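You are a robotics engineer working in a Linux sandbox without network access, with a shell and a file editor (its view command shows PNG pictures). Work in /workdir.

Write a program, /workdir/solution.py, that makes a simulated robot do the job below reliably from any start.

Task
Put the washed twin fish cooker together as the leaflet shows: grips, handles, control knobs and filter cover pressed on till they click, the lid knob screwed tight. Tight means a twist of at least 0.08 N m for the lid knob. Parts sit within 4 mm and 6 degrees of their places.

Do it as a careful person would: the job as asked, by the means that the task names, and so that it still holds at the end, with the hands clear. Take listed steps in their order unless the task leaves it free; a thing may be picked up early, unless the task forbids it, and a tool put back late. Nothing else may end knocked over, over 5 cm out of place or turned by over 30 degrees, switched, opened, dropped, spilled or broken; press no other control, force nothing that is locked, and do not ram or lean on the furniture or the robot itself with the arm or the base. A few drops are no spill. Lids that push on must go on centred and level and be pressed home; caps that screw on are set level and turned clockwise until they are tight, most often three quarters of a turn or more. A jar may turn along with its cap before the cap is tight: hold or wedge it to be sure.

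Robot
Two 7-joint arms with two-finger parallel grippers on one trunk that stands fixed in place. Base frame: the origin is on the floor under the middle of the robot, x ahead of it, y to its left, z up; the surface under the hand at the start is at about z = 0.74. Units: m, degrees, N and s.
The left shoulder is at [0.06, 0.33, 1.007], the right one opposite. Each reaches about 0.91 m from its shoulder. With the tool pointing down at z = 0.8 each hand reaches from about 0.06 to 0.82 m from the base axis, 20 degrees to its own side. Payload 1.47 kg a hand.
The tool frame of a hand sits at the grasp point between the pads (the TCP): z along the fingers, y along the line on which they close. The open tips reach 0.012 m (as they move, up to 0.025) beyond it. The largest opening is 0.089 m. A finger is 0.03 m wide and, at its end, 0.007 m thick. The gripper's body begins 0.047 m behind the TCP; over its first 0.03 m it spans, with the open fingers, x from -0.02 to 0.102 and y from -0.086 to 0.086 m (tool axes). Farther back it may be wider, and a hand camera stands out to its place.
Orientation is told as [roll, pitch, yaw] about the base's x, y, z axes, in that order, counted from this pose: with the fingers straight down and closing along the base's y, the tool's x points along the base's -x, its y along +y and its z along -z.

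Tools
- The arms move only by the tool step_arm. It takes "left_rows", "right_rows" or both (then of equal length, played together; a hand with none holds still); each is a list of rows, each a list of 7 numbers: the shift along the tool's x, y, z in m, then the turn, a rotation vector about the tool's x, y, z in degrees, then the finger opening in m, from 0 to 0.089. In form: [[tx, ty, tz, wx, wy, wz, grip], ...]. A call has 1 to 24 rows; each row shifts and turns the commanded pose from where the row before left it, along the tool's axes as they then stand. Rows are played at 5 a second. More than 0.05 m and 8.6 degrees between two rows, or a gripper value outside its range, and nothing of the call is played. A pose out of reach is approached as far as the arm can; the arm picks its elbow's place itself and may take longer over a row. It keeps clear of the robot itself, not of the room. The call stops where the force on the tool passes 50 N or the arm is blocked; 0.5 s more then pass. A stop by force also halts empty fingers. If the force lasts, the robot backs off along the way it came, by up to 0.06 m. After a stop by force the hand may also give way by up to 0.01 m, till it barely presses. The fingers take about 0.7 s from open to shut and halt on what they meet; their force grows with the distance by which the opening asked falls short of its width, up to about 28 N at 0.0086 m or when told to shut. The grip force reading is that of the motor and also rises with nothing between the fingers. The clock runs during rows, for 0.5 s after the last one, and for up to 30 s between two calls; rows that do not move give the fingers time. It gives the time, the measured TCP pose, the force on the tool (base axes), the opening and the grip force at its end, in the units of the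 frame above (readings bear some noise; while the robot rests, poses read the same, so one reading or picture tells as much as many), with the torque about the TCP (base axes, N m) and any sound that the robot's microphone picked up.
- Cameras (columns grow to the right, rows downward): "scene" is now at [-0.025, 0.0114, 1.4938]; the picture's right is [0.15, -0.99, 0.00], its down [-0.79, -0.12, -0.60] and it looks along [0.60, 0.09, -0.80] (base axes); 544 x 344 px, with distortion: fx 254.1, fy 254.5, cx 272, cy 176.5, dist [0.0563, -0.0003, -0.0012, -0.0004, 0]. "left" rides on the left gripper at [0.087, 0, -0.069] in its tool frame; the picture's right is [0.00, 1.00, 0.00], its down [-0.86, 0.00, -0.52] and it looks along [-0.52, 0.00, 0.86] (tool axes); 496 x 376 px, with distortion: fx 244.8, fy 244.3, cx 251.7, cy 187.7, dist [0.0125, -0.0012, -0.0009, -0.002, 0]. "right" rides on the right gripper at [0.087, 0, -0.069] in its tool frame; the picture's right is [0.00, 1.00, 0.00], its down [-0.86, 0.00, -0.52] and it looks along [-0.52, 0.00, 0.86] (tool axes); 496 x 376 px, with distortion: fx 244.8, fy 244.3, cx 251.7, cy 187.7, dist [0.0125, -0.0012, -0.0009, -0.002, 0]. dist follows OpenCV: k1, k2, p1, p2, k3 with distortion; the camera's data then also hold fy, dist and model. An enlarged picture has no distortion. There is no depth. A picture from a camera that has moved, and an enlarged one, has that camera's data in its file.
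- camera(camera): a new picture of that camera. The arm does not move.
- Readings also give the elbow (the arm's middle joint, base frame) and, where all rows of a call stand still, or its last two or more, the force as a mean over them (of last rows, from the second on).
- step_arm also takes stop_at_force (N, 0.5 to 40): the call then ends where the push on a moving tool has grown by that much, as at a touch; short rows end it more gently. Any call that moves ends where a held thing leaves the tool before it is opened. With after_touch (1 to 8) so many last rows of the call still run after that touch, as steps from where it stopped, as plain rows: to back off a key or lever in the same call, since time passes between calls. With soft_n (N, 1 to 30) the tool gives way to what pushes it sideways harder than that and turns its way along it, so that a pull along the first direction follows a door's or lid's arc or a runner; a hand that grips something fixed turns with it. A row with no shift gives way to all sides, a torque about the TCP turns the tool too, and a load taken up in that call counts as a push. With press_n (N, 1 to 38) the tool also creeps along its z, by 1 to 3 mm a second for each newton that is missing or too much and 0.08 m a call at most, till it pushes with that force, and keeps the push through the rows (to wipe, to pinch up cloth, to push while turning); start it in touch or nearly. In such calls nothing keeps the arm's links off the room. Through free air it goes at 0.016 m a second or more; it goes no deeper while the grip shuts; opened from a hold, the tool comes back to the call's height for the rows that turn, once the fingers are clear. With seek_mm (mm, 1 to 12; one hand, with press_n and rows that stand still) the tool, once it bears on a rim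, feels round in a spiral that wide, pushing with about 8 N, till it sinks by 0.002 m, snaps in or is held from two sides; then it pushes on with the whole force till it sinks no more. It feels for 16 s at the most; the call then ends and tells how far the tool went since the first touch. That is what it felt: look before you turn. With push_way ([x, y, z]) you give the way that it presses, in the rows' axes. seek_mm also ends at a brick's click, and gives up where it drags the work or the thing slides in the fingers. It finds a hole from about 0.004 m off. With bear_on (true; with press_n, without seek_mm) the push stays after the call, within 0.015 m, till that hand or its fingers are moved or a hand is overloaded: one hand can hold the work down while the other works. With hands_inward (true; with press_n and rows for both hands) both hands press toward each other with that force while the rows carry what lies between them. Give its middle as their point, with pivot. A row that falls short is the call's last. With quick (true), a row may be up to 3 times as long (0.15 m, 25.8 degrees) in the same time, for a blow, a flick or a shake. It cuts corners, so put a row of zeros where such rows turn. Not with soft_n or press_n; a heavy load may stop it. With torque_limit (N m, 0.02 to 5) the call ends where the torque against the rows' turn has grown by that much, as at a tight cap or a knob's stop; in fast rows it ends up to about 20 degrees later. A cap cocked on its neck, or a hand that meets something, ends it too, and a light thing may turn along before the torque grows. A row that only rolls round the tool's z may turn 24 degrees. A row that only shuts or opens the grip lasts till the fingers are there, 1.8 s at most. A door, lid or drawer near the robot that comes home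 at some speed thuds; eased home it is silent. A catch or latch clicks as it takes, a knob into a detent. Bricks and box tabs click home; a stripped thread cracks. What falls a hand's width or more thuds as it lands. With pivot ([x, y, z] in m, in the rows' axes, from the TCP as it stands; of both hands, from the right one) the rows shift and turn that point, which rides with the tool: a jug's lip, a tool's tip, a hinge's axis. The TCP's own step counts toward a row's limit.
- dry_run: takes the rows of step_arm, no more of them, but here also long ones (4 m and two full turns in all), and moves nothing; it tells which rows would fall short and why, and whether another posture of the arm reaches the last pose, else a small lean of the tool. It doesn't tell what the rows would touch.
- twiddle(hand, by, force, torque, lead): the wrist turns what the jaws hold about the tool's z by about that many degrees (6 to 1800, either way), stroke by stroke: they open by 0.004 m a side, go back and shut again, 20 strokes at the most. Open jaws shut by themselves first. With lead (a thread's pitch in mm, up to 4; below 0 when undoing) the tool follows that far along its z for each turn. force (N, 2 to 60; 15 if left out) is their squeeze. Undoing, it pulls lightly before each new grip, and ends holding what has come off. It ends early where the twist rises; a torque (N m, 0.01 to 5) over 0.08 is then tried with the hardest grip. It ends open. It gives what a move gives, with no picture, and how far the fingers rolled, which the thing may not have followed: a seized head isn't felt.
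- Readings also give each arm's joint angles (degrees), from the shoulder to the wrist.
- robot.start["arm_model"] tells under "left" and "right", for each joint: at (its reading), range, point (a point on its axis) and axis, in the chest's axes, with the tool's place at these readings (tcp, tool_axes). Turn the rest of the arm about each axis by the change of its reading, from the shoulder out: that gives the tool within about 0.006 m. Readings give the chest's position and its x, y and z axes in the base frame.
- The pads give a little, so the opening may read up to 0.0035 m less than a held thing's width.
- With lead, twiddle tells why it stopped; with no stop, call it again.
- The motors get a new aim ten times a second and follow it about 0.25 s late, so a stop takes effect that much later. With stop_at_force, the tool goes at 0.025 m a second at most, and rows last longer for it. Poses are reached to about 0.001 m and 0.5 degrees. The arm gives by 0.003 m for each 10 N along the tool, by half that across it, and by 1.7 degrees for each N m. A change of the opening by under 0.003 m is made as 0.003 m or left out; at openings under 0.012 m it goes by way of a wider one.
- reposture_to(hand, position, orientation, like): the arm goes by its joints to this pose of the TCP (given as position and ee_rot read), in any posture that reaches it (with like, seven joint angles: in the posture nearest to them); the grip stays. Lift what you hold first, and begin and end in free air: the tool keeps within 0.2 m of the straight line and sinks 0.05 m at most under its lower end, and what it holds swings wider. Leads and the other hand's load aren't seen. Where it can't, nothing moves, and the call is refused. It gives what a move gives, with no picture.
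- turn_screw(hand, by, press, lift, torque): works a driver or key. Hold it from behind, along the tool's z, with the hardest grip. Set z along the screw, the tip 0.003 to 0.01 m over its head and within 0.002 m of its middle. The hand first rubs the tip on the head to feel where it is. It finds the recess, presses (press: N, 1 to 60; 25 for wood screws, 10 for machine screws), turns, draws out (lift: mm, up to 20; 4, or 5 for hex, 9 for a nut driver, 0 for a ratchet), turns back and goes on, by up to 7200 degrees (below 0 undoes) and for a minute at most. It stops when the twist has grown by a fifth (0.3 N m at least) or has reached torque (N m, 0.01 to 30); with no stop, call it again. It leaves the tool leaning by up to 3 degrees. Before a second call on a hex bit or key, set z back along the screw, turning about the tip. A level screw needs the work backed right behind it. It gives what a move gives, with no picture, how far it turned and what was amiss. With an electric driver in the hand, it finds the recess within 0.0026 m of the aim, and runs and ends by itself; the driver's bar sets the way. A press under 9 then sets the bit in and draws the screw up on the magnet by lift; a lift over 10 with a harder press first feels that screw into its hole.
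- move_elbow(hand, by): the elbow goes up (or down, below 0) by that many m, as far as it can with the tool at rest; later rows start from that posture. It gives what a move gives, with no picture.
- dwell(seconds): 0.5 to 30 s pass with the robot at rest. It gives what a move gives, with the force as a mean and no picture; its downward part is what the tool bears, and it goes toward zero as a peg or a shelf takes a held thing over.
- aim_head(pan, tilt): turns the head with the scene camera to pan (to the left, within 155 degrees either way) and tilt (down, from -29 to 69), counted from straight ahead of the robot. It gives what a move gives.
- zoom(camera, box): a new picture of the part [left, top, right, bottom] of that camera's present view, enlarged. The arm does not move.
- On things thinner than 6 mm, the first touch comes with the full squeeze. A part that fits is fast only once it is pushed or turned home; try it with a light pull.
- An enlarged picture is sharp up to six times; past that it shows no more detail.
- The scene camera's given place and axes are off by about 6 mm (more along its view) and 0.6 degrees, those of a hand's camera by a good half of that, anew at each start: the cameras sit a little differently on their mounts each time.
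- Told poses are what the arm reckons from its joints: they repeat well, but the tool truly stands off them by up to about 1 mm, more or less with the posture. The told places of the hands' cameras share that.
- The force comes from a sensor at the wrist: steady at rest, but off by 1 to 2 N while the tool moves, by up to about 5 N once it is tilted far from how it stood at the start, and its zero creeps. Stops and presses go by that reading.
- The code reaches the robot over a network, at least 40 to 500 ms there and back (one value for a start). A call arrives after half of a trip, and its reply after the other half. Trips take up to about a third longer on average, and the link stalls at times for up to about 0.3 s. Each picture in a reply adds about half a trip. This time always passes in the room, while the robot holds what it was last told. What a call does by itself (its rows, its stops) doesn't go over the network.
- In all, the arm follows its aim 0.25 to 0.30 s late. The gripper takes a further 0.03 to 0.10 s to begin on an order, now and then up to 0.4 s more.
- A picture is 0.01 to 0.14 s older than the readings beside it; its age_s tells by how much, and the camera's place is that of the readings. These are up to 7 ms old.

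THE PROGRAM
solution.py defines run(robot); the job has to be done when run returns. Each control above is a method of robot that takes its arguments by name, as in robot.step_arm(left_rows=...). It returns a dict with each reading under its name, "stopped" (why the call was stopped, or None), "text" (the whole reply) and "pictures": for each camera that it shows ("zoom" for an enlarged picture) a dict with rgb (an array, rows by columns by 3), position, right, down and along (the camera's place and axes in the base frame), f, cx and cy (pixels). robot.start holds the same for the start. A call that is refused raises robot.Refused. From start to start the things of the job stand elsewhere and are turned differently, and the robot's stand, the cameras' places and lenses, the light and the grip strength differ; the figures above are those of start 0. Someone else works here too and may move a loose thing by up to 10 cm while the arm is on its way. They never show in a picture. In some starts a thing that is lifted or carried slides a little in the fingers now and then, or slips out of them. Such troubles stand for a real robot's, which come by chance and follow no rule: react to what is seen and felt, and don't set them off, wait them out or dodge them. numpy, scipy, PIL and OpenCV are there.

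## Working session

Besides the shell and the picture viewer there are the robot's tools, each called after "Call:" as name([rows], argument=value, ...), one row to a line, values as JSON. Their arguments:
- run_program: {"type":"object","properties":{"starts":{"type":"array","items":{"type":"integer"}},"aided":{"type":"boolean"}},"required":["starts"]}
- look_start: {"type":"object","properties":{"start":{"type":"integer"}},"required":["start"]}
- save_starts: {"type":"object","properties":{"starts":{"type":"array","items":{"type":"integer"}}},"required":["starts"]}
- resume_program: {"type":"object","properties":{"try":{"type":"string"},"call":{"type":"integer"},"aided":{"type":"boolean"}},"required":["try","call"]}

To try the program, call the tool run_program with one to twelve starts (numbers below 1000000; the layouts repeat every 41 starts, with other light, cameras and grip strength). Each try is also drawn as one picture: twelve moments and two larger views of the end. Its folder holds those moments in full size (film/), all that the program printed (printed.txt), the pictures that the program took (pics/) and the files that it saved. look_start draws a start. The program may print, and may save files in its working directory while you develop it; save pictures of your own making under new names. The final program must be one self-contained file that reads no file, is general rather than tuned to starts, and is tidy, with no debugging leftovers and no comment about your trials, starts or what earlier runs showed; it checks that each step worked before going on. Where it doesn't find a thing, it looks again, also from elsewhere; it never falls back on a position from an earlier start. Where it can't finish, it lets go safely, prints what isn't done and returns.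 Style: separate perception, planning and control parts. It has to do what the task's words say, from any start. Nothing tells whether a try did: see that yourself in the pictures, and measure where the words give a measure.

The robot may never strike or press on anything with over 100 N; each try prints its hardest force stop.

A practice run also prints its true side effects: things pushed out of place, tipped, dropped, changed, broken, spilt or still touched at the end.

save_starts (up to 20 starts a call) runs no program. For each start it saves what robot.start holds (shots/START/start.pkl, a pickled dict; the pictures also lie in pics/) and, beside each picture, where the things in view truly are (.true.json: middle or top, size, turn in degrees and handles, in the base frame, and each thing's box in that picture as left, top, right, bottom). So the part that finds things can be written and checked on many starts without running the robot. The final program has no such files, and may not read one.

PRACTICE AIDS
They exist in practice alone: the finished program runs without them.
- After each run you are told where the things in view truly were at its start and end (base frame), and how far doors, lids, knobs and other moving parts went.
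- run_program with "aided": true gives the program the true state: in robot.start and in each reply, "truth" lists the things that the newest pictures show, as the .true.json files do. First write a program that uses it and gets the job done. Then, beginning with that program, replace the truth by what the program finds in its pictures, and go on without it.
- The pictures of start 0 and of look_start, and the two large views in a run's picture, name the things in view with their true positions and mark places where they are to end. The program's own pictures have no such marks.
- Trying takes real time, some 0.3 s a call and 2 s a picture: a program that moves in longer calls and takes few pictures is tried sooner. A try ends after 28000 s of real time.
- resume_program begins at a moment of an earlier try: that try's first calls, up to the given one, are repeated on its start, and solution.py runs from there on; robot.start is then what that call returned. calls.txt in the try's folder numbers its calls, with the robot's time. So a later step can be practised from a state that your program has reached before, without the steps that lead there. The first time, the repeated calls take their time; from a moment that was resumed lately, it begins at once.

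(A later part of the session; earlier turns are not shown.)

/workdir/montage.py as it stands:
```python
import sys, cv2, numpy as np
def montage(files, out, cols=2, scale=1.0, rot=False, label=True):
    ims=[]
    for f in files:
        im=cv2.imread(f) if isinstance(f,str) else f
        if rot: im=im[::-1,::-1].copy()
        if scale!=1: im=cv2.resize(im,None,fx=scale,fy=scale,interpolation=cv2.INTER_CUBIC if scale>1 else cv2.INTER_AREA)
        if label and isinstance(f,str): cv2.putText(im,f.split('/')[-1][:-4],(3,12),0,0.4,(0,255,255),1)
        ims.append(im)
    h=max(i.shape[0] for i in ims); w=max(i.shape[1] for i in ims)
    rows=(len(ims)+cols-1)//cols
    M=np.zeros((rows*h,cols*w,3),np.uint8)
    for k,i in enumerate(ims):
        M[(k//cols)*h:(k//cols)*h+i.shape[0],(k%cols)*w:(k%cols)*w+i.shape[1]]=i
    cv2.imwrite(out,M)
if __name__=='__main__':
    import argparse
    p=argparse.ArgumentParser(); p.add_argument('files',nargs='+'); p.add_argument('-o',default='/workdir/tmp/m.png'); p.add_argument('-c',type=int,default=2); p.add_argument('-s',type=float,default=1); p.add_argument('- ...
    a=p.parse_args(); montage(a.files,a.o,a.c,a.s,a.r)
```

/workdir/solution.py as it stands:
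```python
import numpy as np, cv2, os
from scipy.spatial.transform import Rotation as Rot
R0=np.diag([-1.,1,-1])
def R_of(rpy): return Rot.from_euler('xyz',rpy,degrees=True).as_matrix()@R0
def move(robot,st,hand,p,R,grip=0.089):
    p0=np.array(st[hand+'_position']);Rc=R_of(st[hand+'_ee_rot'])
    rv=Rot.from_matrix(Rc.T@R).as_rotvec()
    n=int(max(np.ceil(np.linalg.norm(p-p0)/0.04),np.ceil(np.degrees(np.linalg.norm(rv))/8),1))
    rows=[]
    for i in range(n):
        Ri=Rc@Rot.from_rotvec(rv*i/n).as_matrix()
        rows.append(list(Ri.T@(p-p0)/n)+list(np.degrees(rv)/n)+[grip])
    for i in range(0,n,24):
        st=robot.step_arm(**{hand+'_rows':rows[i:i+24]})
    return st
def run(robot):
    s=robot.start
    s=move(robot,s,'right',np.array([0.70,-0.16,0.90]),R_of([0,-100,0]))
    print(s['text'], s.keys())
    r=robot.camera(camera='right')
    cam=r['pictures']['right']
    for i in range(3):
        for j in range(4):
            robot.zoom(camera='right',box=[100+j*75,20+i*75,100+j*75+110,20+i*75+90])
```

View /workdir/tmp/m.png

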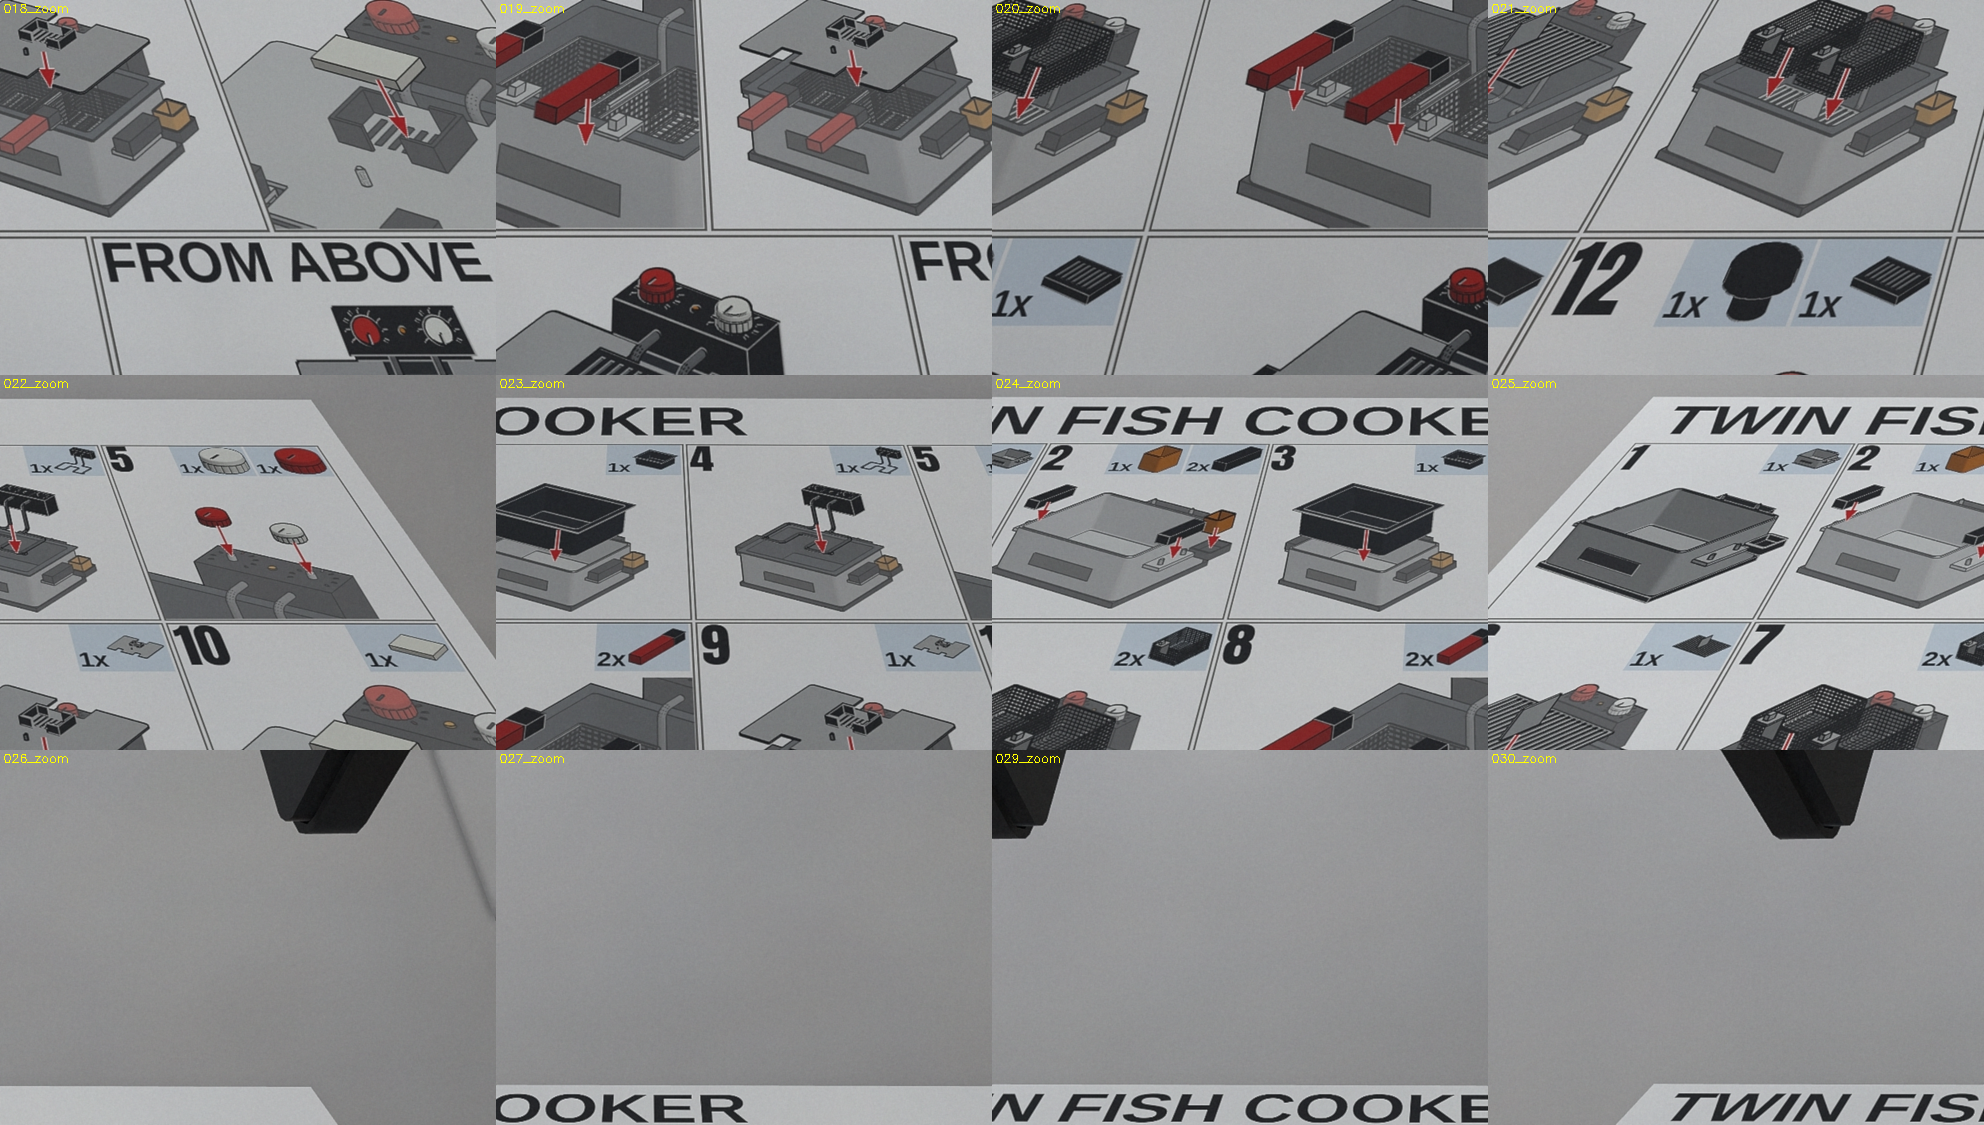

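```bash
cd /workdir; python3 - <<'EOF'
s=open('solution.py').read()
i=s.index('def run')
s=s[:i]+'''def run(robot):
    s=robot.start
    s=move(robot,s,'right',np.array([0.72,-0.13,0.92]),R_of([0,-45,0]))
    r=robot.camera(camera='right')
    cam=r['pictures']['right']
    def px(p):
        d=np.array(p)-cam['position']; z=d@cam['along']
        return cam['cx']+cam['f']*(d@cam['right'])/z, cam['cy']+cam['f']*(d@cam['down'])/z
    for z in (0.955,0.895,0.835,0.775):
        for y in np.linspace(0.03,-0.29,5):
            u,v=px([0.913+(z-0.873)*0.2,y,z])
            robot.zoom(camera='right',box=[int(u-44),int(v-33),int(u+44),int(v+33)])
'''
open('solution.py','w').write(s)
EOF
```

```text
(no output)
```

Call:
resume_program(try="003_start0", call=12)

```text
start 0: the program ran to its end; ended at 23 s after 22 calls; force stops 0; side effects: none; picture: runs/005_start0/film.png
truly, at the start (base frame, m): fish cooker housing middle [0.631, 0.26, 0.802], turned -82.0 degrees; enamel oil pot middle [0.592, 0.857, 0.798], turned -174.0 degrees; heater unit middle [0.524, 0.561, 0.817], turned -92.0 degrees; element guard middle [0.53, -0.365, 0.778], turned 173.0 degrees; small fry basket middle [0.358, 0.142, 0.787], turned 98.0 degrees; small fry basket middle [0.339, -0.268, 0.795], turned 0.0 degrees; drip cup middle [0.344, 0.645, 0.768], turned -45.0 degrees; fish cooker lid middle [0.536, -0.055, 0.763], turned 0.0 degrees; grease filter middle [0.74, -0.13, 0.752], turned 0.0 degrees; charcoal filter middle [0.74, -0.2, 0.752], turned 0.0 degrees; red heat knob middle [0.284, 0.913, 0.755], turned -131.0 degrees; white timer knob middle [0.327, 0.796, 0.756], turned 178.0 degrees; basket handle middle [0.713, -0.013, 0.757], turned 0.0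 degrees; side grip middle [0.332, 0.593, 0.76], turned -92.0 degrees; basket handle middle [0.767, -0.013, 0.757], turned 0.0 degrees; side grip middle [0.342, 0.493, 0.76], turned -36.0 degrees
truly, at the end (base frame, m): fish cooker housing middle [0.631, 0.26, 0.802], turned -82.0 degrees; enamel oil pot middle [0.592, 0.857, 0.798], turned -174.0 degrees; heater unit middle [0.524, 0.561, 0.817], turned -92.0 degrees; element guard middle [0.53, -0.365, 0.778], turned 173.0 degrees; small fry basket middle [0.358, 0.142, 0.787], turned 98.0 degrees; small fry basket middle [0.339, -0.268, 0.795], turned 0.0 degrees; drip cup middle [0.344, 0.645, 0.768], turned -45.0 degrees; fish cooker lid middle [0.536, -0.055, 0.763], turned 0.0 degrees; grease filter middle [0.74, -0.13, 0.752], turned 0.0 degrees; charcoal filter middle [0.74, -0.2, 0.752], turned 0.0 degrees; red heat knob middle [0.284, 0.913, 0.755], turned -131.0 degrees; white timer knob middle [0.327, 0.796, 0.756], turned 178.0 degrees; basket handle middle [0.713, -0.013, 0.757], turned 0.0 degrees; side grip middle [0.332, 0.593, 0.76], turned -92.0 degrees; basket handle middle [0.767, -0.013, 0.757], turned 0.0 degrees; side grip middle [0.342, 0.493, 0.76], turned -36.0 degrees
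```

```bash
cd /workdir; python3 - <<'EOF'
import glob, json, cv2, numpy as np
fs=sorted(glob.glob('runs/005_start0/pics/*_zoom.png'))
S=4000
W,H=int(0.44*S),int(0.30*S)
yy,zz=np.meshgrid(0.09-np.arange(W)/S,1.03-np.arange(H)/S)
P=np.stack([0.913+(zz-0.873)*0.2,yy,zz],-1)
out=np.zeros((H,W,3));wt=np.zeros((H,W))
for f in fs:
    c=json.load(open(f[:-4]+'.json'));im=cv2.imread(f)
    d=P-c['position'];z=d@c['along']
    u=(c['cx']+c['f']*(d@c['right'])/z).astype('f4');v=(c['cy']+c['f']*(d@c['down'])/z).astype('f4')
    w=np.clip(np.minimum(np.minimum(u,im.shape[1]-1-u),np.minimum(v,im.shape[0]-1-v)),0,None)**4
    out+=cv2.remap(im,u,v,cv2.INTER_CUBIC)*w[...,None];wt+=w
out=out/np.maximum(wt,1e-6)[...,None]
cv2.imwrite('tmp/leaflet.png',np.clip(out*1.4,0,255).astype('u1'))
EOF
```

```text
(no output)
```

View /workdir/tmp/leaflet.png

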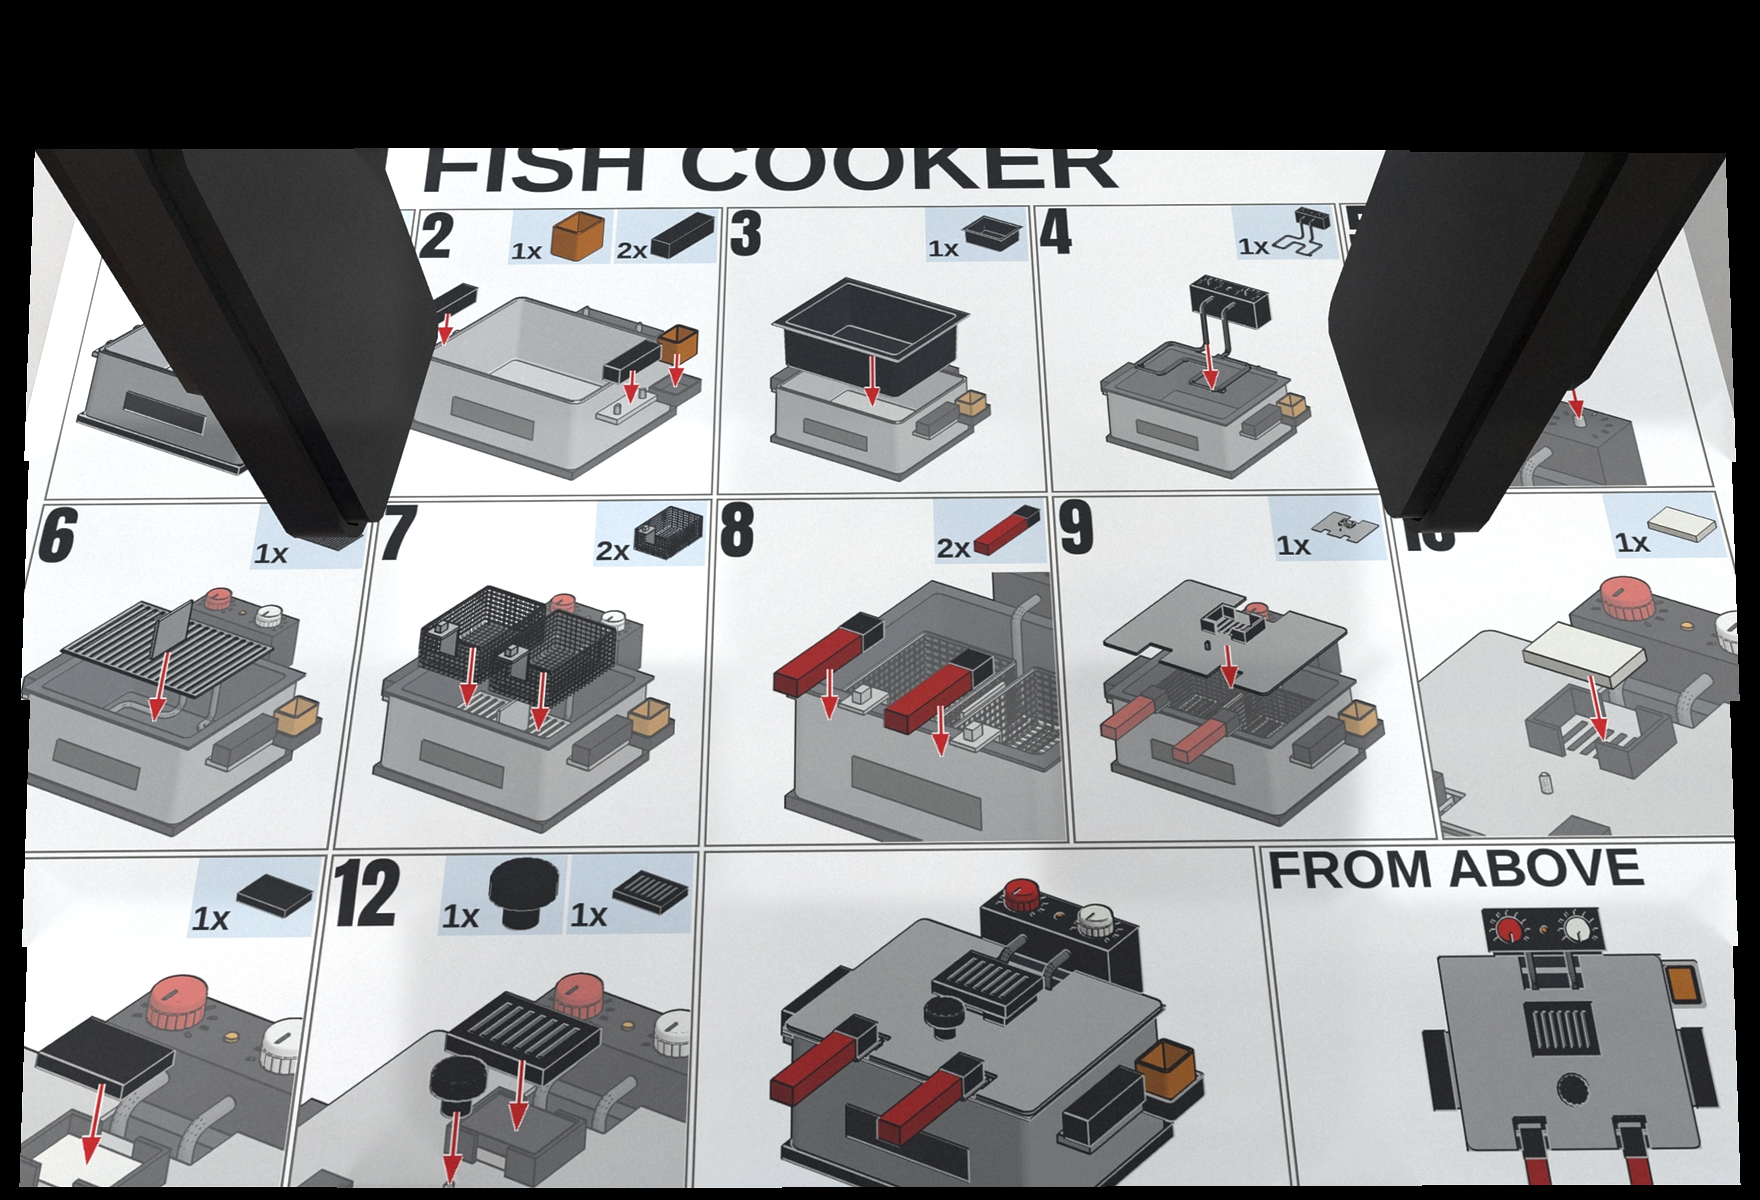

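```bash
cd /workdir; python3 - <<'EOF'
import json,glob,pickle,numpy as np
allt={}
for s in range(20):
    T={}
    for f in glob.glob(f'shots/{s}/pics/*.true.json'):
        for t in json.load(open(f))['things']:
            T[(t['name'],tuple(t['centre']))]=t
    for (n,c),t in T.items(): allt.setdefault(n,[]).append((s,t))
for n,l in allt.items():
    print(n, set(tuple(t['size']) for s,t in l), set(k for s,t in l for k in t))
    print('   '+'; '.join(f"{s}:{t['centre'][0]:.2f},{t['centre'][1]:.2f},{t['foot_top_z'][0]:.3f},{t['yaw']:.0f}"+(f",T{t['tilt']}" if t['tilt'] else '') for s,t in l))
EOF
python3 montage.py shots/{0,1,2,3,4,5,6,7,8,9,10,11}/pics/000_scene.png -c 3
```

```text
fish cooker housing {(0.313, 0.258, 0.125)} {'foot_top_z', 'tilt', 'name', 'centre', 'yaw', 'box', 'size'}
   0:0.63,0.26,0.740,-82; 1:0.56,0.21,0.740,161; 2:0.62,0.24,0.740,168; 3:0.56,0.24,0.740,91; 4:0.51,0.24,0.740,-15; 5:0.58,0.25,0.740,-94; 6:0.61,0.23,0.740,174; 7:0.54,0.26,0.740,-90; 8:0.56,0.19,0.740,-93; 9:0.56,0.24,0.740,-88; 10:0.53,0.14,0.740,175; 11:0.54,0.26,0.740,-162; 12:0.61,0.15,0.740,-85; 13:0.54,0.20,0.740,-92; 14:0.59,0.26,0.740,-88; 15:0.57,0.28,0.740,-91; 16:0.64,0.25,0.740,-87; 17:0.61,0.17,0.740,-92; 18:0.56,0.25,0.740,-170; 19:0.53,0.26,0.740,-96
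enamel oil pot {(0.246, 0.206, 0.1)} {'foot_top_z', 'tilt', 'name', 'centre', 'yaw', 'box', 'size'}
   0:0.59,0.86,0.748,-174; 1:0.47,0.77,0.748,102; 2:0.59,0.85,0.748,-71; 3:0.52,0.82,0.748,-14; 4:0.52,0.86,0.748,-18; 5:0.47,0.83,0.748,6; 6:0.62,0.77,0.748,-104; 7:0.54,0.83,0.748,-1; 8:0.52,0.77,0.748,-138; 9:0.47,0.82,0.748,-99; 10:0.48,0.69,0.748,0; 11:0.44,0.87,0.748,90; 12:0.53,0.77,0.748,103; 13:0.56,0.79,0.748,159; 14:0.61,0.84,0.748,-103; 15:0.48,0.83,0.748,4; 16:0.53,0.75,0.748,178; 17:0.51,0.71,0.748,1; 18:0.52,0.85,0.748,7; 19:0.48,0.83,0.748,-62
heater unit {(0.174, 0.222, 0.138)} {'foot_top_z', 'tilt', 'name', 'centre', 'yaw', 'box', 'size'}
   0:0.52,0.56,0.748,-92; 1:0.49,0.50,0.748,-90; 2:0.56,0.58,0.748,-87; 3:0.49,0.55,0.748,-90; 4:0.51,0.59,0.748,-82; 5:0.51,0.59,0.748,-84; 6:0.54,0.50,0.748,-90; 7:0.49,0.56,0.748,-91; 8:0.48,0.50,0.748,-91; 9:0.49,0.55,0.748,-95; 10:0.49,0.45,0.748,-90; 11:0.50,0.56,0.748,-89; 12:0.54,0.46,0.748,-88; 13:0.49,0.50,0.748,-90; 14:0.54,0.55,0.748,-90; 15:0.51,0.59,0.748,-86; 16:0.57,0.54,0.748,-92; 17:0.53,0.47,0.748,-89; 18:0.47,0.57,0.748,-90; 19:0.49,0.55,0.748,-90
element guard {(0.2, 0.14, 0.06)} {'foot_top_z', 'tilt', 'name', 'centre', 'yaw', 'box', 'size'}
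   0:0.53,-0.36,0.748,173; 1:0.46,-0.41,0.748,116; 2:0.48,-0.31,0.748,98; 3:0.48,-0.36,0.748,-52; 4:0.49,-0.37,0.748,-16; 5:0.51,-0.36,0.748,-166; 6:0.52,-0.40,0.748,117; 7:0.50,-0.29,0.748,-78; 8:0.50,-0.41,0.748,59; 9:0.47,-0.33,0.748,-96; 10:0.49,-0.44,0.748,-170; 11:0.51,-0.35,0.748,16; 12:0.56,-0.42,0.748,127; 13:0.53,-0.34,0.748,87; 14:0.53,-0.36,0.748,-132; 15:0.51,-0.28,0.748,-15; 16:0.56,-0.28,0.748,-89; 17:0.53,-0.37,0.748,11; 18:0.52,-0.37,0.748,122; 19:0.55,-0.41,0.740,2,T5
small fry basket {(0.091, 0.167, 0.094)} {'foot_top_z', 'tilt', 'name', 'centre', 'yaw', 'box', 'size'}
   0:0.36,0.14,0.740,98; 0:0.34,-0.27,0.748,0; 1:0.28,-0.10,0.748,0; 1:0.28,-0.32,0.748,0; 2:0.34,-0.07,0.748,-2; 2:0.33,-0.27,0.748,-2; 3:0.28,-0.06,0.748,1; 3:0.28,-0.28,0.748,1; 4:0.29,-0.05,0.748,0; 4:0.29,-0.27,0.748,0; 5:0.28,-0.06,0.748,1; 5:0.28,-0.28,0.748,1; 6:0.34,-0.09,0.748,0; 6:0.34,-0.31,0.748,0; 7:0.29,-0.05,0.748,0; 7:0.28,-0.27,0.748,-14; 8:0.29,-0.07,0.748,-2; 8:0.29,-0.32,0.748,0; 9:0.29,-0.05,0.748,0; 9:0.31,-0.25,0.748,170; 10:0.28,-0.09,0.748,-1; 10:0.28,-0.35,0.748,0; 11:0.29,-0.05,0.748,0; 11:0.29,-0.27,0.748,0; 12:0.33,-0.16,0.748,1; 12:0.33,-0.38,0.748,1; 13:0.28,-0.10,0.748,0; 13:0.28,-0.32,0.748,0; 14:0.33,-0.05,0.748,-1; 14:0.33,-0.27,0.748,-1; 15:0.28,-0.03,0.748,-14; 15:0.29,-0.27,0.748,0; 16:0.34,-0.05,0.748,0; 16:0.34,-0.27,0.748,0; 17:0.34,-0.15,0.748,0; 17:0.34,-0.37,0.748,0; 18:0.28,-0.06,0.748,0; 18:0.28,-0.28,0.748,0; 19:0.29,-0.05,0.748,0; 19:0.29,-0.27,0.748,0
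drip cup {(0.033, 0.043, 0.04)} {'foot_top_z', 'tilt', 'name', 'centre', 'yaw', 'size'}
   0:0.34,0.65,0.748,-45; 1:0.29,0.68,0.748,-76; 2:0.37,0.68,0.748,-89; 3:0.24,0.68,0.748,-122; 4:0.28,0.63,0.748,-80; 5:0.34,0.67,0.748,-4; 6:0.34,0.68,0.748,72; 7:0.24,0.74,0.740,109,T16; 8:0.29,0.61,0.748,-63; 9:0.35,0.66,0.748,174; 10:0.22,0.57,0.740,8,T16; 11:0.26,0.73,0.748,43; 12:0.34,0.56,0.748,86; 13:0.22,0.56,0.740,-12,T13; 14:0.36,0.71,0.748,35; 15:0.26,0.72,0.748,-75; 16:0.34,0.67,0.748,160; 17:0.32,0.55,0.748,-168; 18:0.30,0.67,0.748,-52; 19:0.27,0.65,0.748,-21
fish cooker lid {(0.246, 0.206, 0.03)} {'foot_top_z', 'tilt', 'name', 'centre', 'yaw', 'box', 'size'}
   0:0.54,-0.06,0.748,0; 1:0.47,-0.11,0.748,0; 2:0.53,-0.06,0.748,-2; 3:0.48,-0.06,0.748,1; 4:0.49,-0.06,0.748,0; 5:0.48,-0.06,0.748,1; 6:0.53,-0.10,0.748,0; 7:0.49,-0.06,0.748,0; 8:0.49,-0.10,0.748,0; 9:0.51,-0.05,0.741,0,T2; 10:0.48,-0.14,0.748,0; 11:0.49,-0.06,0.748,0; 12:0.53,-0.17,0.748,1; 13:0.48,-0.11,0.748,0; 14:0.53,-0.06,0.748,-1; 15:0.49,-0.06,0.748,0; 16:0.54,-0.06,0.748,0; 17:0.54,-0.15,0.748,0; 18:0.48,-0.07,0.748,0; 19:0.49,-0.06,0.748,0
grease filter {(0.057, 0.041, 0.009)} {'foot_top_z', 'tilt', 'name', 'centre', 'yaw', 'box', 'size'}
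   0:0.74,-0.13,0.748,0; 1:0.69,-0.18,0.748,-3; 2:0.72,-0.14,0.748,-87; 3:0.68,-0.13,0.748,1; 4:0.69,-0.13,0.748,0; 5:0.69,-0.13,0.748,0; 6:0.72,-0.17,0.748,179; 7:0.73,-0.13,0.748,97; 8:0.69,-0.18,0.748,0; 9:0.69,-0.13,0.748,0; 10:0.72,-0.26,0.748,-118; 11:0.68,-0.20,0.748,3; 12:0.74,-0.23,0.748,0; 13:0.71,-0.18,0.748,-71; 14:0.75,-0.13,0.748,2; 15:0.69,-0.13,0.748,0; 16:0.74,-0.12,0.748,3; 17:0.74,-0.24,0.748,-1; 18:0.69,-0.13,0.748,0; 19:0.69,-0.13,0.748,0
charcoal filter {(0.057, 0.041, 0.009)} {'foot_top_z', 'tilt', 'name', 'centre', 'yaw', 'box', 'size'}
   0:0.74,-0.20,0.748,0; 1:0.70,-0.26,0.748,133; 2:0.75,-0.20,0.748,2; 3:0.73,-0.21,0.748,87; 4:0.69,-0.20,0.748,0; 5:0.69,-0.20,0.748,0; 6:0.70,-0.30,0.748,-22; 7:0.69,-0.20,0.748,0; 8:0.69,-0.25,0.748,0; 9:0.66,-0.26,0.748,-100; 10:0.72,-0.37,0.748,165; 11:0.66,-0.36,0.748,91; 12:0.74,-0.30,0.748,0; 13:0.69,-0.26,0.748,3; 14:0.75,-0.20,0.748,2; 15:0.69,-0.20,0.748,0; 16:0.72,-0.37,0.748,-134; 17:0.74,-0.31,0.748,-1; 18:0.69,-0.20,0.748,0; 19:0.69,-0.20,0.748,0
red heat knob {(0.03, 0.03, 0.017)} {'foot_top_z', 'tilt', 'name', 'centre', 'yaw', 'size'}
   0:0.28,0.91,0.737,-131,T31; 1:0.29,0.86,0.738,23,T21; 2:0.42,0.85,0.748,22; 3:0.23,0.86,0.738,21,T20; 4:0.24,0.90,0.748,-42; 5:0.26,0.91,0.748,36; 6:0.40,0.74,0.748,18; 7:0.31,0.82,0.748,95; 8:0.25,0.83,0.748,-80; 9:0.26,0.84,0.737,146,T31; 10:0.32,0.74,0.748,-25; 11:0.27,0.91,0.748,153; 12:0.31,0.74,0.748,10; 13:0.29,0.85,0.748,114; 14:0.28,0.89,0.738,-72,T24; 15:0.32,0.87,0.748,-71; 16:0.31,0.89,0.748,-23; 17:0.35,0.70,0.748,-73; 18:0.33,0.86,0.748,41; 19:0.23,0.82,0.738,58,T19
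white timer knob {(0.03, 0.03, 0.017)} {'foot_top_z', 'tilt', 'name', 'centre', 'yaw', 'size'}
   0:0.33,0.80,0.748,178; 1:0.23,0.78,0.737,155,T30; 2:0.36,0.88,0.748,80; 3:0.28,0.76,0.748,-51; 4:0.31,0.83,0.748,-142; 5:0.28,0.81,0.748,-84; 6:0.45,0.80,0.748,-19; 8:0.28,0.72,0.748,178; 9:0.31,0.91,0.748,58; 10:0.26,0.81,0.738,18,T21; 11:0.26,0.82,0.748,86; 12:0.35,0.65,0.748,-74; 13:0.36,0.77,0.748,33; 14:0.32,0.78,0.748,78; 15:0.29,0.78,0.748,-83; 16:0.30,0.80,0.737,66,T28; 17:0.28,0.70,0.748,2; 18:0.26,0.77,0.748,-117; 19:0.27,0.75,0.748,-24
basket handle {(0.024, 0.12, 0.018)} {'foot_top_z', 'tilt', 'name', 'centre', 'yaw', 'box', 'size'}
   0:0.71,-0.01,0.748,0; 0:0.77,-0.01,0.748,0; 1:0.67,-0.06,0.748,-3; 1:0.72,-0.07,0.748,176; 2:0.72,-0.02,0.748,2; 2:0.77,-0.01,0.748,2; 3:0.65,-0.02,0.748,1; 3:0.71,-0.01,0.748,1; 4:0.66,-0.01,0.748,0; 4:0.72,-0.01,0.748,0; 5:0.66,-0.01,0.748,0; 5:0.72,-0.01,0.748,0; 6:0.71,-0.06,0.748,0; 6:0.77,-0.06,0.748,0; 7:0.66,-0.01,0.748,0; 7:0.71,0.11,0.740,-173,T4; 8:0.66,-0.06,0.748,0; 8:0.72,-0.06,0.748,0; 9:0.66,-0.01,0.748,0; 9:0.72,-0.02,0.748,173; 10:0.67,-0.10,0.748,-1; 10:0.72,-0.11,0.748,-1; 11:0.66,-0.01,0.748,0; 11:0.71,0.01,0.748,0; 12:0.71,-0.11,0.748,0; 12:0.77,-0.11,0.748,0; 13:0.65,-0.07,0.748,3; 13:0.71,-0.07,0.748,3; 14:0.71,-0.02,0.748,2; 14:0.77,-0.01,0.748,2; 15:0.66,-0.01,0.748,0; 15:0.72,-0.01,0.748,0; 16:0.71,-0.01,0.748,3; 16:0.77,-0.01,0.748,3; 17:0.71,-0.09,0.748,167; 17:0.77,-0.12,0.748,-1; 18:0.66,-0.01,0.748,0; 18:0.72,-0.01,0.748,0; 19:0.66,-0.01,0.748,0; 19:0.70,0.10,0.740,-3,T4
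side grip {(0.024, 0.084, 0.024)} {'foot_top_z', 'tilt', 'name', 'centre', 'yaw', 'box', 'size'}
   0:0.33,0.59,0.748,-92; 0:0.34,0.49,0.748,-36; 1:0.29,0.54,0.748,-4; 1:0.25,0.43,0.748,-67; 2:0.33,0.57,0.748,-37; 2:0.30,0.39,0.740,-173; 3:0.35,0.42,0.740,176,T6; 3:0.26,0.40,0.740,-65; 4:0.31,0.59,0.748,-82; 4:0.31,0.50,0.748,-48; 5:0.28,0.40,0.740,-7; 5:0.28,0.53,0.748,-174; 6:0.32,0.32,0.740,-41; 6:0.32,0.47,0.748,13; 7:0.27,0.46,0.740,121,T12; 7:0.35,0.39,0.740,-19; 8:0.32,0.34,0.740,45; 8:0.31,0.52,0.748,118; 9:0.32,0.49,0.748,160; 9:0.28,0.38,0.740,-141; 10:0.26,0.43,0.748,93; 10:0.28,0.33,0.740,-20,T7; 11:0.27,0.37,0.740,-62; 11:0.28,0.55,0.748,76; 12:0.38,0.48,0.748,178; 12:0.35,0.35,0.748,134; 13:0.34,0.56,0.748,8; 13:0.27,0.40,0.740,46,T12; 14:0.32,0.46,0.748,82; 14:0.39,0.49,0.748,2; 15:0.26,0.42,0.740,55; 15:0.29,0.59,0.748,-139; 16:0.32,0.36,0.740,76; 16:0.39,0.44,0.740,156,T9; 17:0.38,0.28,0.740,79; 17:0.30,0.42,0.748,-177; 18:0.32,0.56,0.748,-10; 18:0.28,0.44,0.740,-162,T6; 19:0.27,0.38,0.740,-69; 19:0.32,0.55,0.748,155
filter cover {(0.074, 0.058, 0.012)} {'foot_top_z', 'tilt', 'name', 'centre', 'yaw', 'box', 'size'}
   7:0.71,-0.32,0.748,151
```

View /workdir/tmp/m.png

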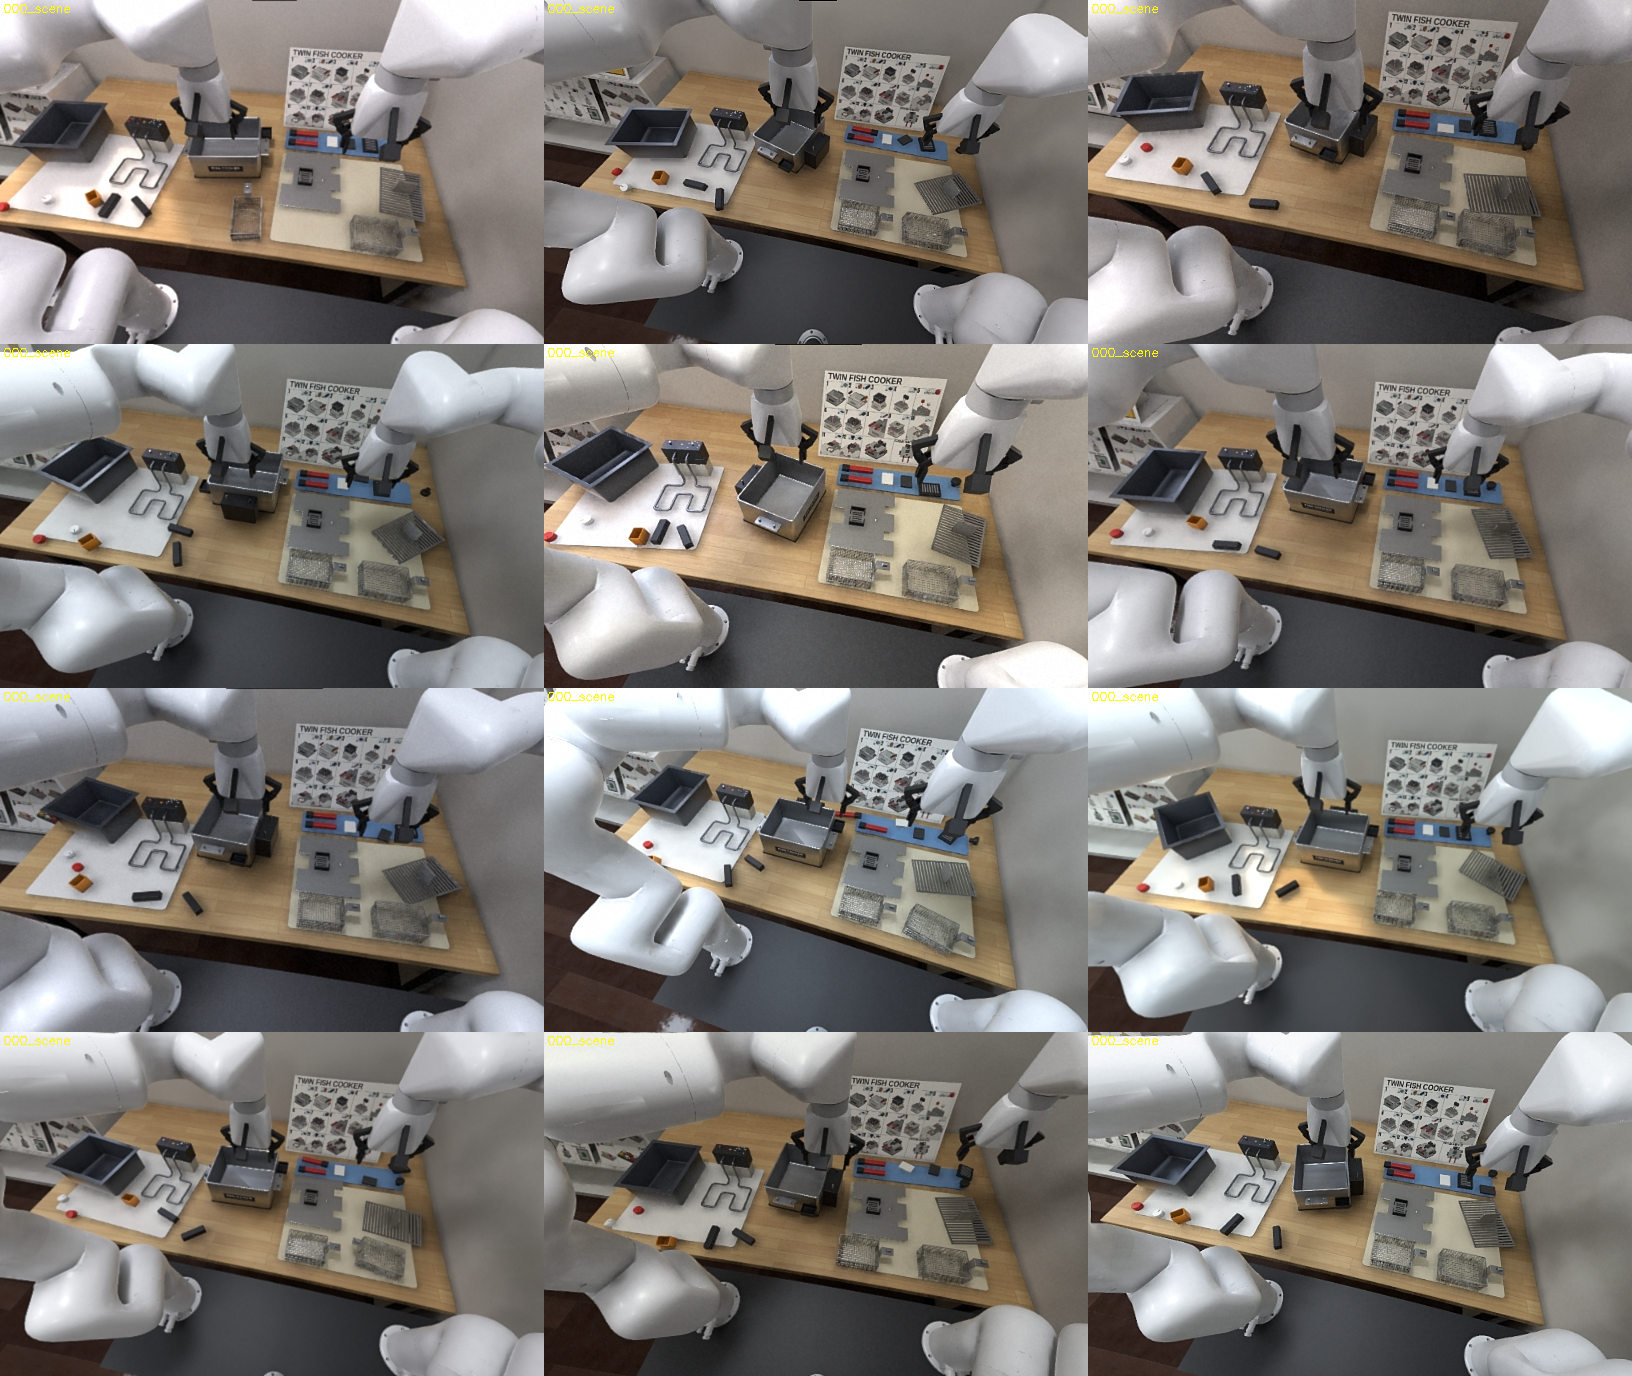

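```bash
cd /workdir
cat > devlib.py <<'EOF'
import numpy as np, cv2, os, pickle
from scipy.spatial.transform import Rotation as Rot
R0=np.diag([-1.,1,-1])
def R_of(rpy): return Rot.from_euler('xyz',rpy,degrees=True).as_matrix()@R0
def Rz(a): return Rot.from_euler('z',a,degrees=True).as_matrix()
SH={'left':np.array([0.06,0.33,1.007]),'right':np.array([0.06,-0.33,1.007])}
class Dev:
    def __init__(s,robot):
        s.r=robot; s.st=robot.start; s.shots=[]; s.grip={h:s.st[h+'_gripper_width'] for h in SH}
        s.yaw={'left':0.,'right':0.}
        s.truth={}
        s.note(s.st)
    def note(s,r):
        s.last_truth=r.get('truth')
    def pose(s,h): return np.array(s.st[h+'_position']),R_of(s.st[h+'_ee_rot'])
    def move(s,h,p,R,grip=None,step=0.045,**kw):
        if grip is not None: s.grip[h]=grip
        p=np.array(p,float)
        p0,Rc=s.pose(h)
        rv=Rot.from_matrix(Rc.T@R).as_rotvec()
        n=int(max(np.ceil(np.linalg.norm(p-p0)/step),np.ceil(np.degrees(np.linalg.norm(rv))/8),1))
        rows=[]
        for i in range(n):
            Ri=Rc@Rot.from_rotvec(rv*i/n).as_matrix()
            rows.append([float(x) for x in list(Ri.T@(p-p0)/n)+list(np.degrees(rv)/n)+[min(s.grip[h],0.089)]])
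        for i in range(0,n,24):
            s.st=s.r.step_arm(**{h+'_rows':rows[i:i+24]},**kw)
        s.brief(h,p,R)
        return s.st
    def brief(s,h,p=None,R=None):
        st=s.st
        extra=[l for l in st['text'].split('\n') if not l.startswith(('left_','right_','chest','head','clock','stops so','left joints','right joints'))]
        e=''
        if p is not None:
            p1,R1=s.pose(h); e='err %.1fmm %.1fdeg'%(1e3*np.linalg.norm(p1-p),np.degrees(Rot.from_matrix(R1.T@R).magnitude()))
        print(h[0],st[h+'_position'],st[h+'_ee_rot'],'q',st[h+'_joint angles'],'F',st[h+'_wrist_force'],'w',st[h+'_gripper_width'],e,extra)
    def pic(s,h,tag='',box=None):
        r=s.r.camera(camera=h) if box is None else s.r.zoom(camera=h,box=[int(round(b)) for b in box])
        c=dict(r['pictures'][h if box is None else 'zoom'])
        c['rgb']=np.array(c['rgb']); c['tag']=tag; c['cam']=h; c['truth']=r.get('truth'); c['box']=box
        c['st']={k:v for k,v in s.st.items() if k.startswith(('left_','right_','head'))}
        s.shots.append(c); return c
    def save(s): pickle.dump(s.shots,open('shots.pkl','wb'))
def px(c,p):
    d=np.array(p)-c['position']; z=d@c['along']
    return np.array([c['cx']+c['f']*(d@c['right'])/z, c['cy']+c['f']*(d@c['down'])/z])
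def tool_R(yaw,tilt=0,az=0):
    """yaw about vertical, then lean so that fingers point toward azimuth az by tilt"""
    a=np.radians(az); ax=np.array([np.sin(a),-np.cos(a),0])
    return Rot.from_rotvec(ax*np.radians(tilt)).as_matrix()@Rz(yaw)@R0
CAMP=np.array([0.087,0,-0.069])
def view_pose(target,dist,R,off=12):
    """TCP so that target is seen at dist, 'off' degrees from the tool z toward -x"""
    d=np.array([-np.sin(np.radians(off)),0,np.cos(np.radians(off))])
    return np.array(target)-R@(CAMP+dist*d)
def zoom_box(c,target,radius):
    u=px(c,target); z=(np.array(target)-c['position'])@c['along']
    r=max(radius*c['f']/z,32); H,W=c['rgb'].shape[:2]
    w=min(r*W/H,W/2); r=min(r,H/2)
    x=np.clip(u[0],w,W-w); y=np.clip(u[1],r,H-r)
    return [x-w,y-r,x+w,y+r]
EOF
cat > solution.py <<'EOF'
import sys; sys.path.insert(0,'/workdir')
from devlib import *
def run(robot):
    d=Dev(robot)
    def shot(h,tag,t,dist,yaw,tilt,rad,az=None,off=12):
        t=np.array(t); az=np.degrees(np.arctan2(*(t-SH[h])[1::-1])) if az is None else az
        R=tool_R(yaw,tilt,az); p=view_pose(t,dist,R,off)
        p0,R0_=d.pose(h)
        d.move(h,p,R)
        c=d.pic(h,tag); 
        for tt,rr in rad: d.pic(h,tag,zoom_box(c,t if tt is None else tt,rr))
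    H=[0.631,0.26,0.85]
    shot('left','housing',H,0.30,0,0,[(None,0.17)])
    shot('left','housing',H,0.25,0,15,[([0.74,0.275,0.85],0.06),([0.60,0.40,0.84],0.05),([0.62,0.12,0.84],0.05),([0.70,0.13,0.82],0.04)])
    shot('left','housing',H,0.25,-80,0,[(None,0.17),([0.74,0.275,0.85],0.06),([0.60,0.40,0.84],0.05)])
    shot('left','heater',[0.59,0.56,0.87],0.2,-90,0,[(None,0.06)])
    shot('left','heater',[0.53,0.56,0.8],0.3,-90,0,[(None,0.13)])
    shot('left','heater',[0.59,0.56,0.87],0.2,0,10,[(None,0.06)])
    shot('left','heater',[0.53,0.56,0.8],0.3,0,0,[(None,0.13)])
    shot('left','pot',[0.592,0.857,0.84],0.28,30,15,[(None,0.16)])
    shot('left','small',[0.33,0.6,0.76],0.22,0,0,[([0.344,0.645,0.77],0.035),([0.332,0.593,0.76],0.05),([0.342,0.493,0.76],0.05)])
    shot('left','small',[0.31,0.85,0.76],0.2,0,0,[([0.284,0.913,0.755],0.025),([0.327,0.796,0.756],0.025)])
    shot('right','lid',[0.536,-0.055,0.76],0.26,0,0,[(None,0.14),([0.536,-0.03,0.765],0.05)])
    shot('right','tray',[0.74,-0.07,0.76],0.2,0,20,[([0.74,-0.013,0.76],0.06),([0.74,-0.165,0.76],0.05)])
    shot('right','tray',[0.72,-0.3,0.76],0.2,0,20,[([0.74,-0.278,0.76],0.05),([0.689,-0.346,0.762],0.03)])
    shot('right','guard',[0.53,-0.365,0.76],0.26,0,0,[(None,0.12)])
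    shot('right','basket',[0.339,-0.268,0.8],0.24,0,0,[(None,0.08),([0.339,-0.335,0.835],0.03)])
    d.save()
EOF
```

```text
(no output)
```

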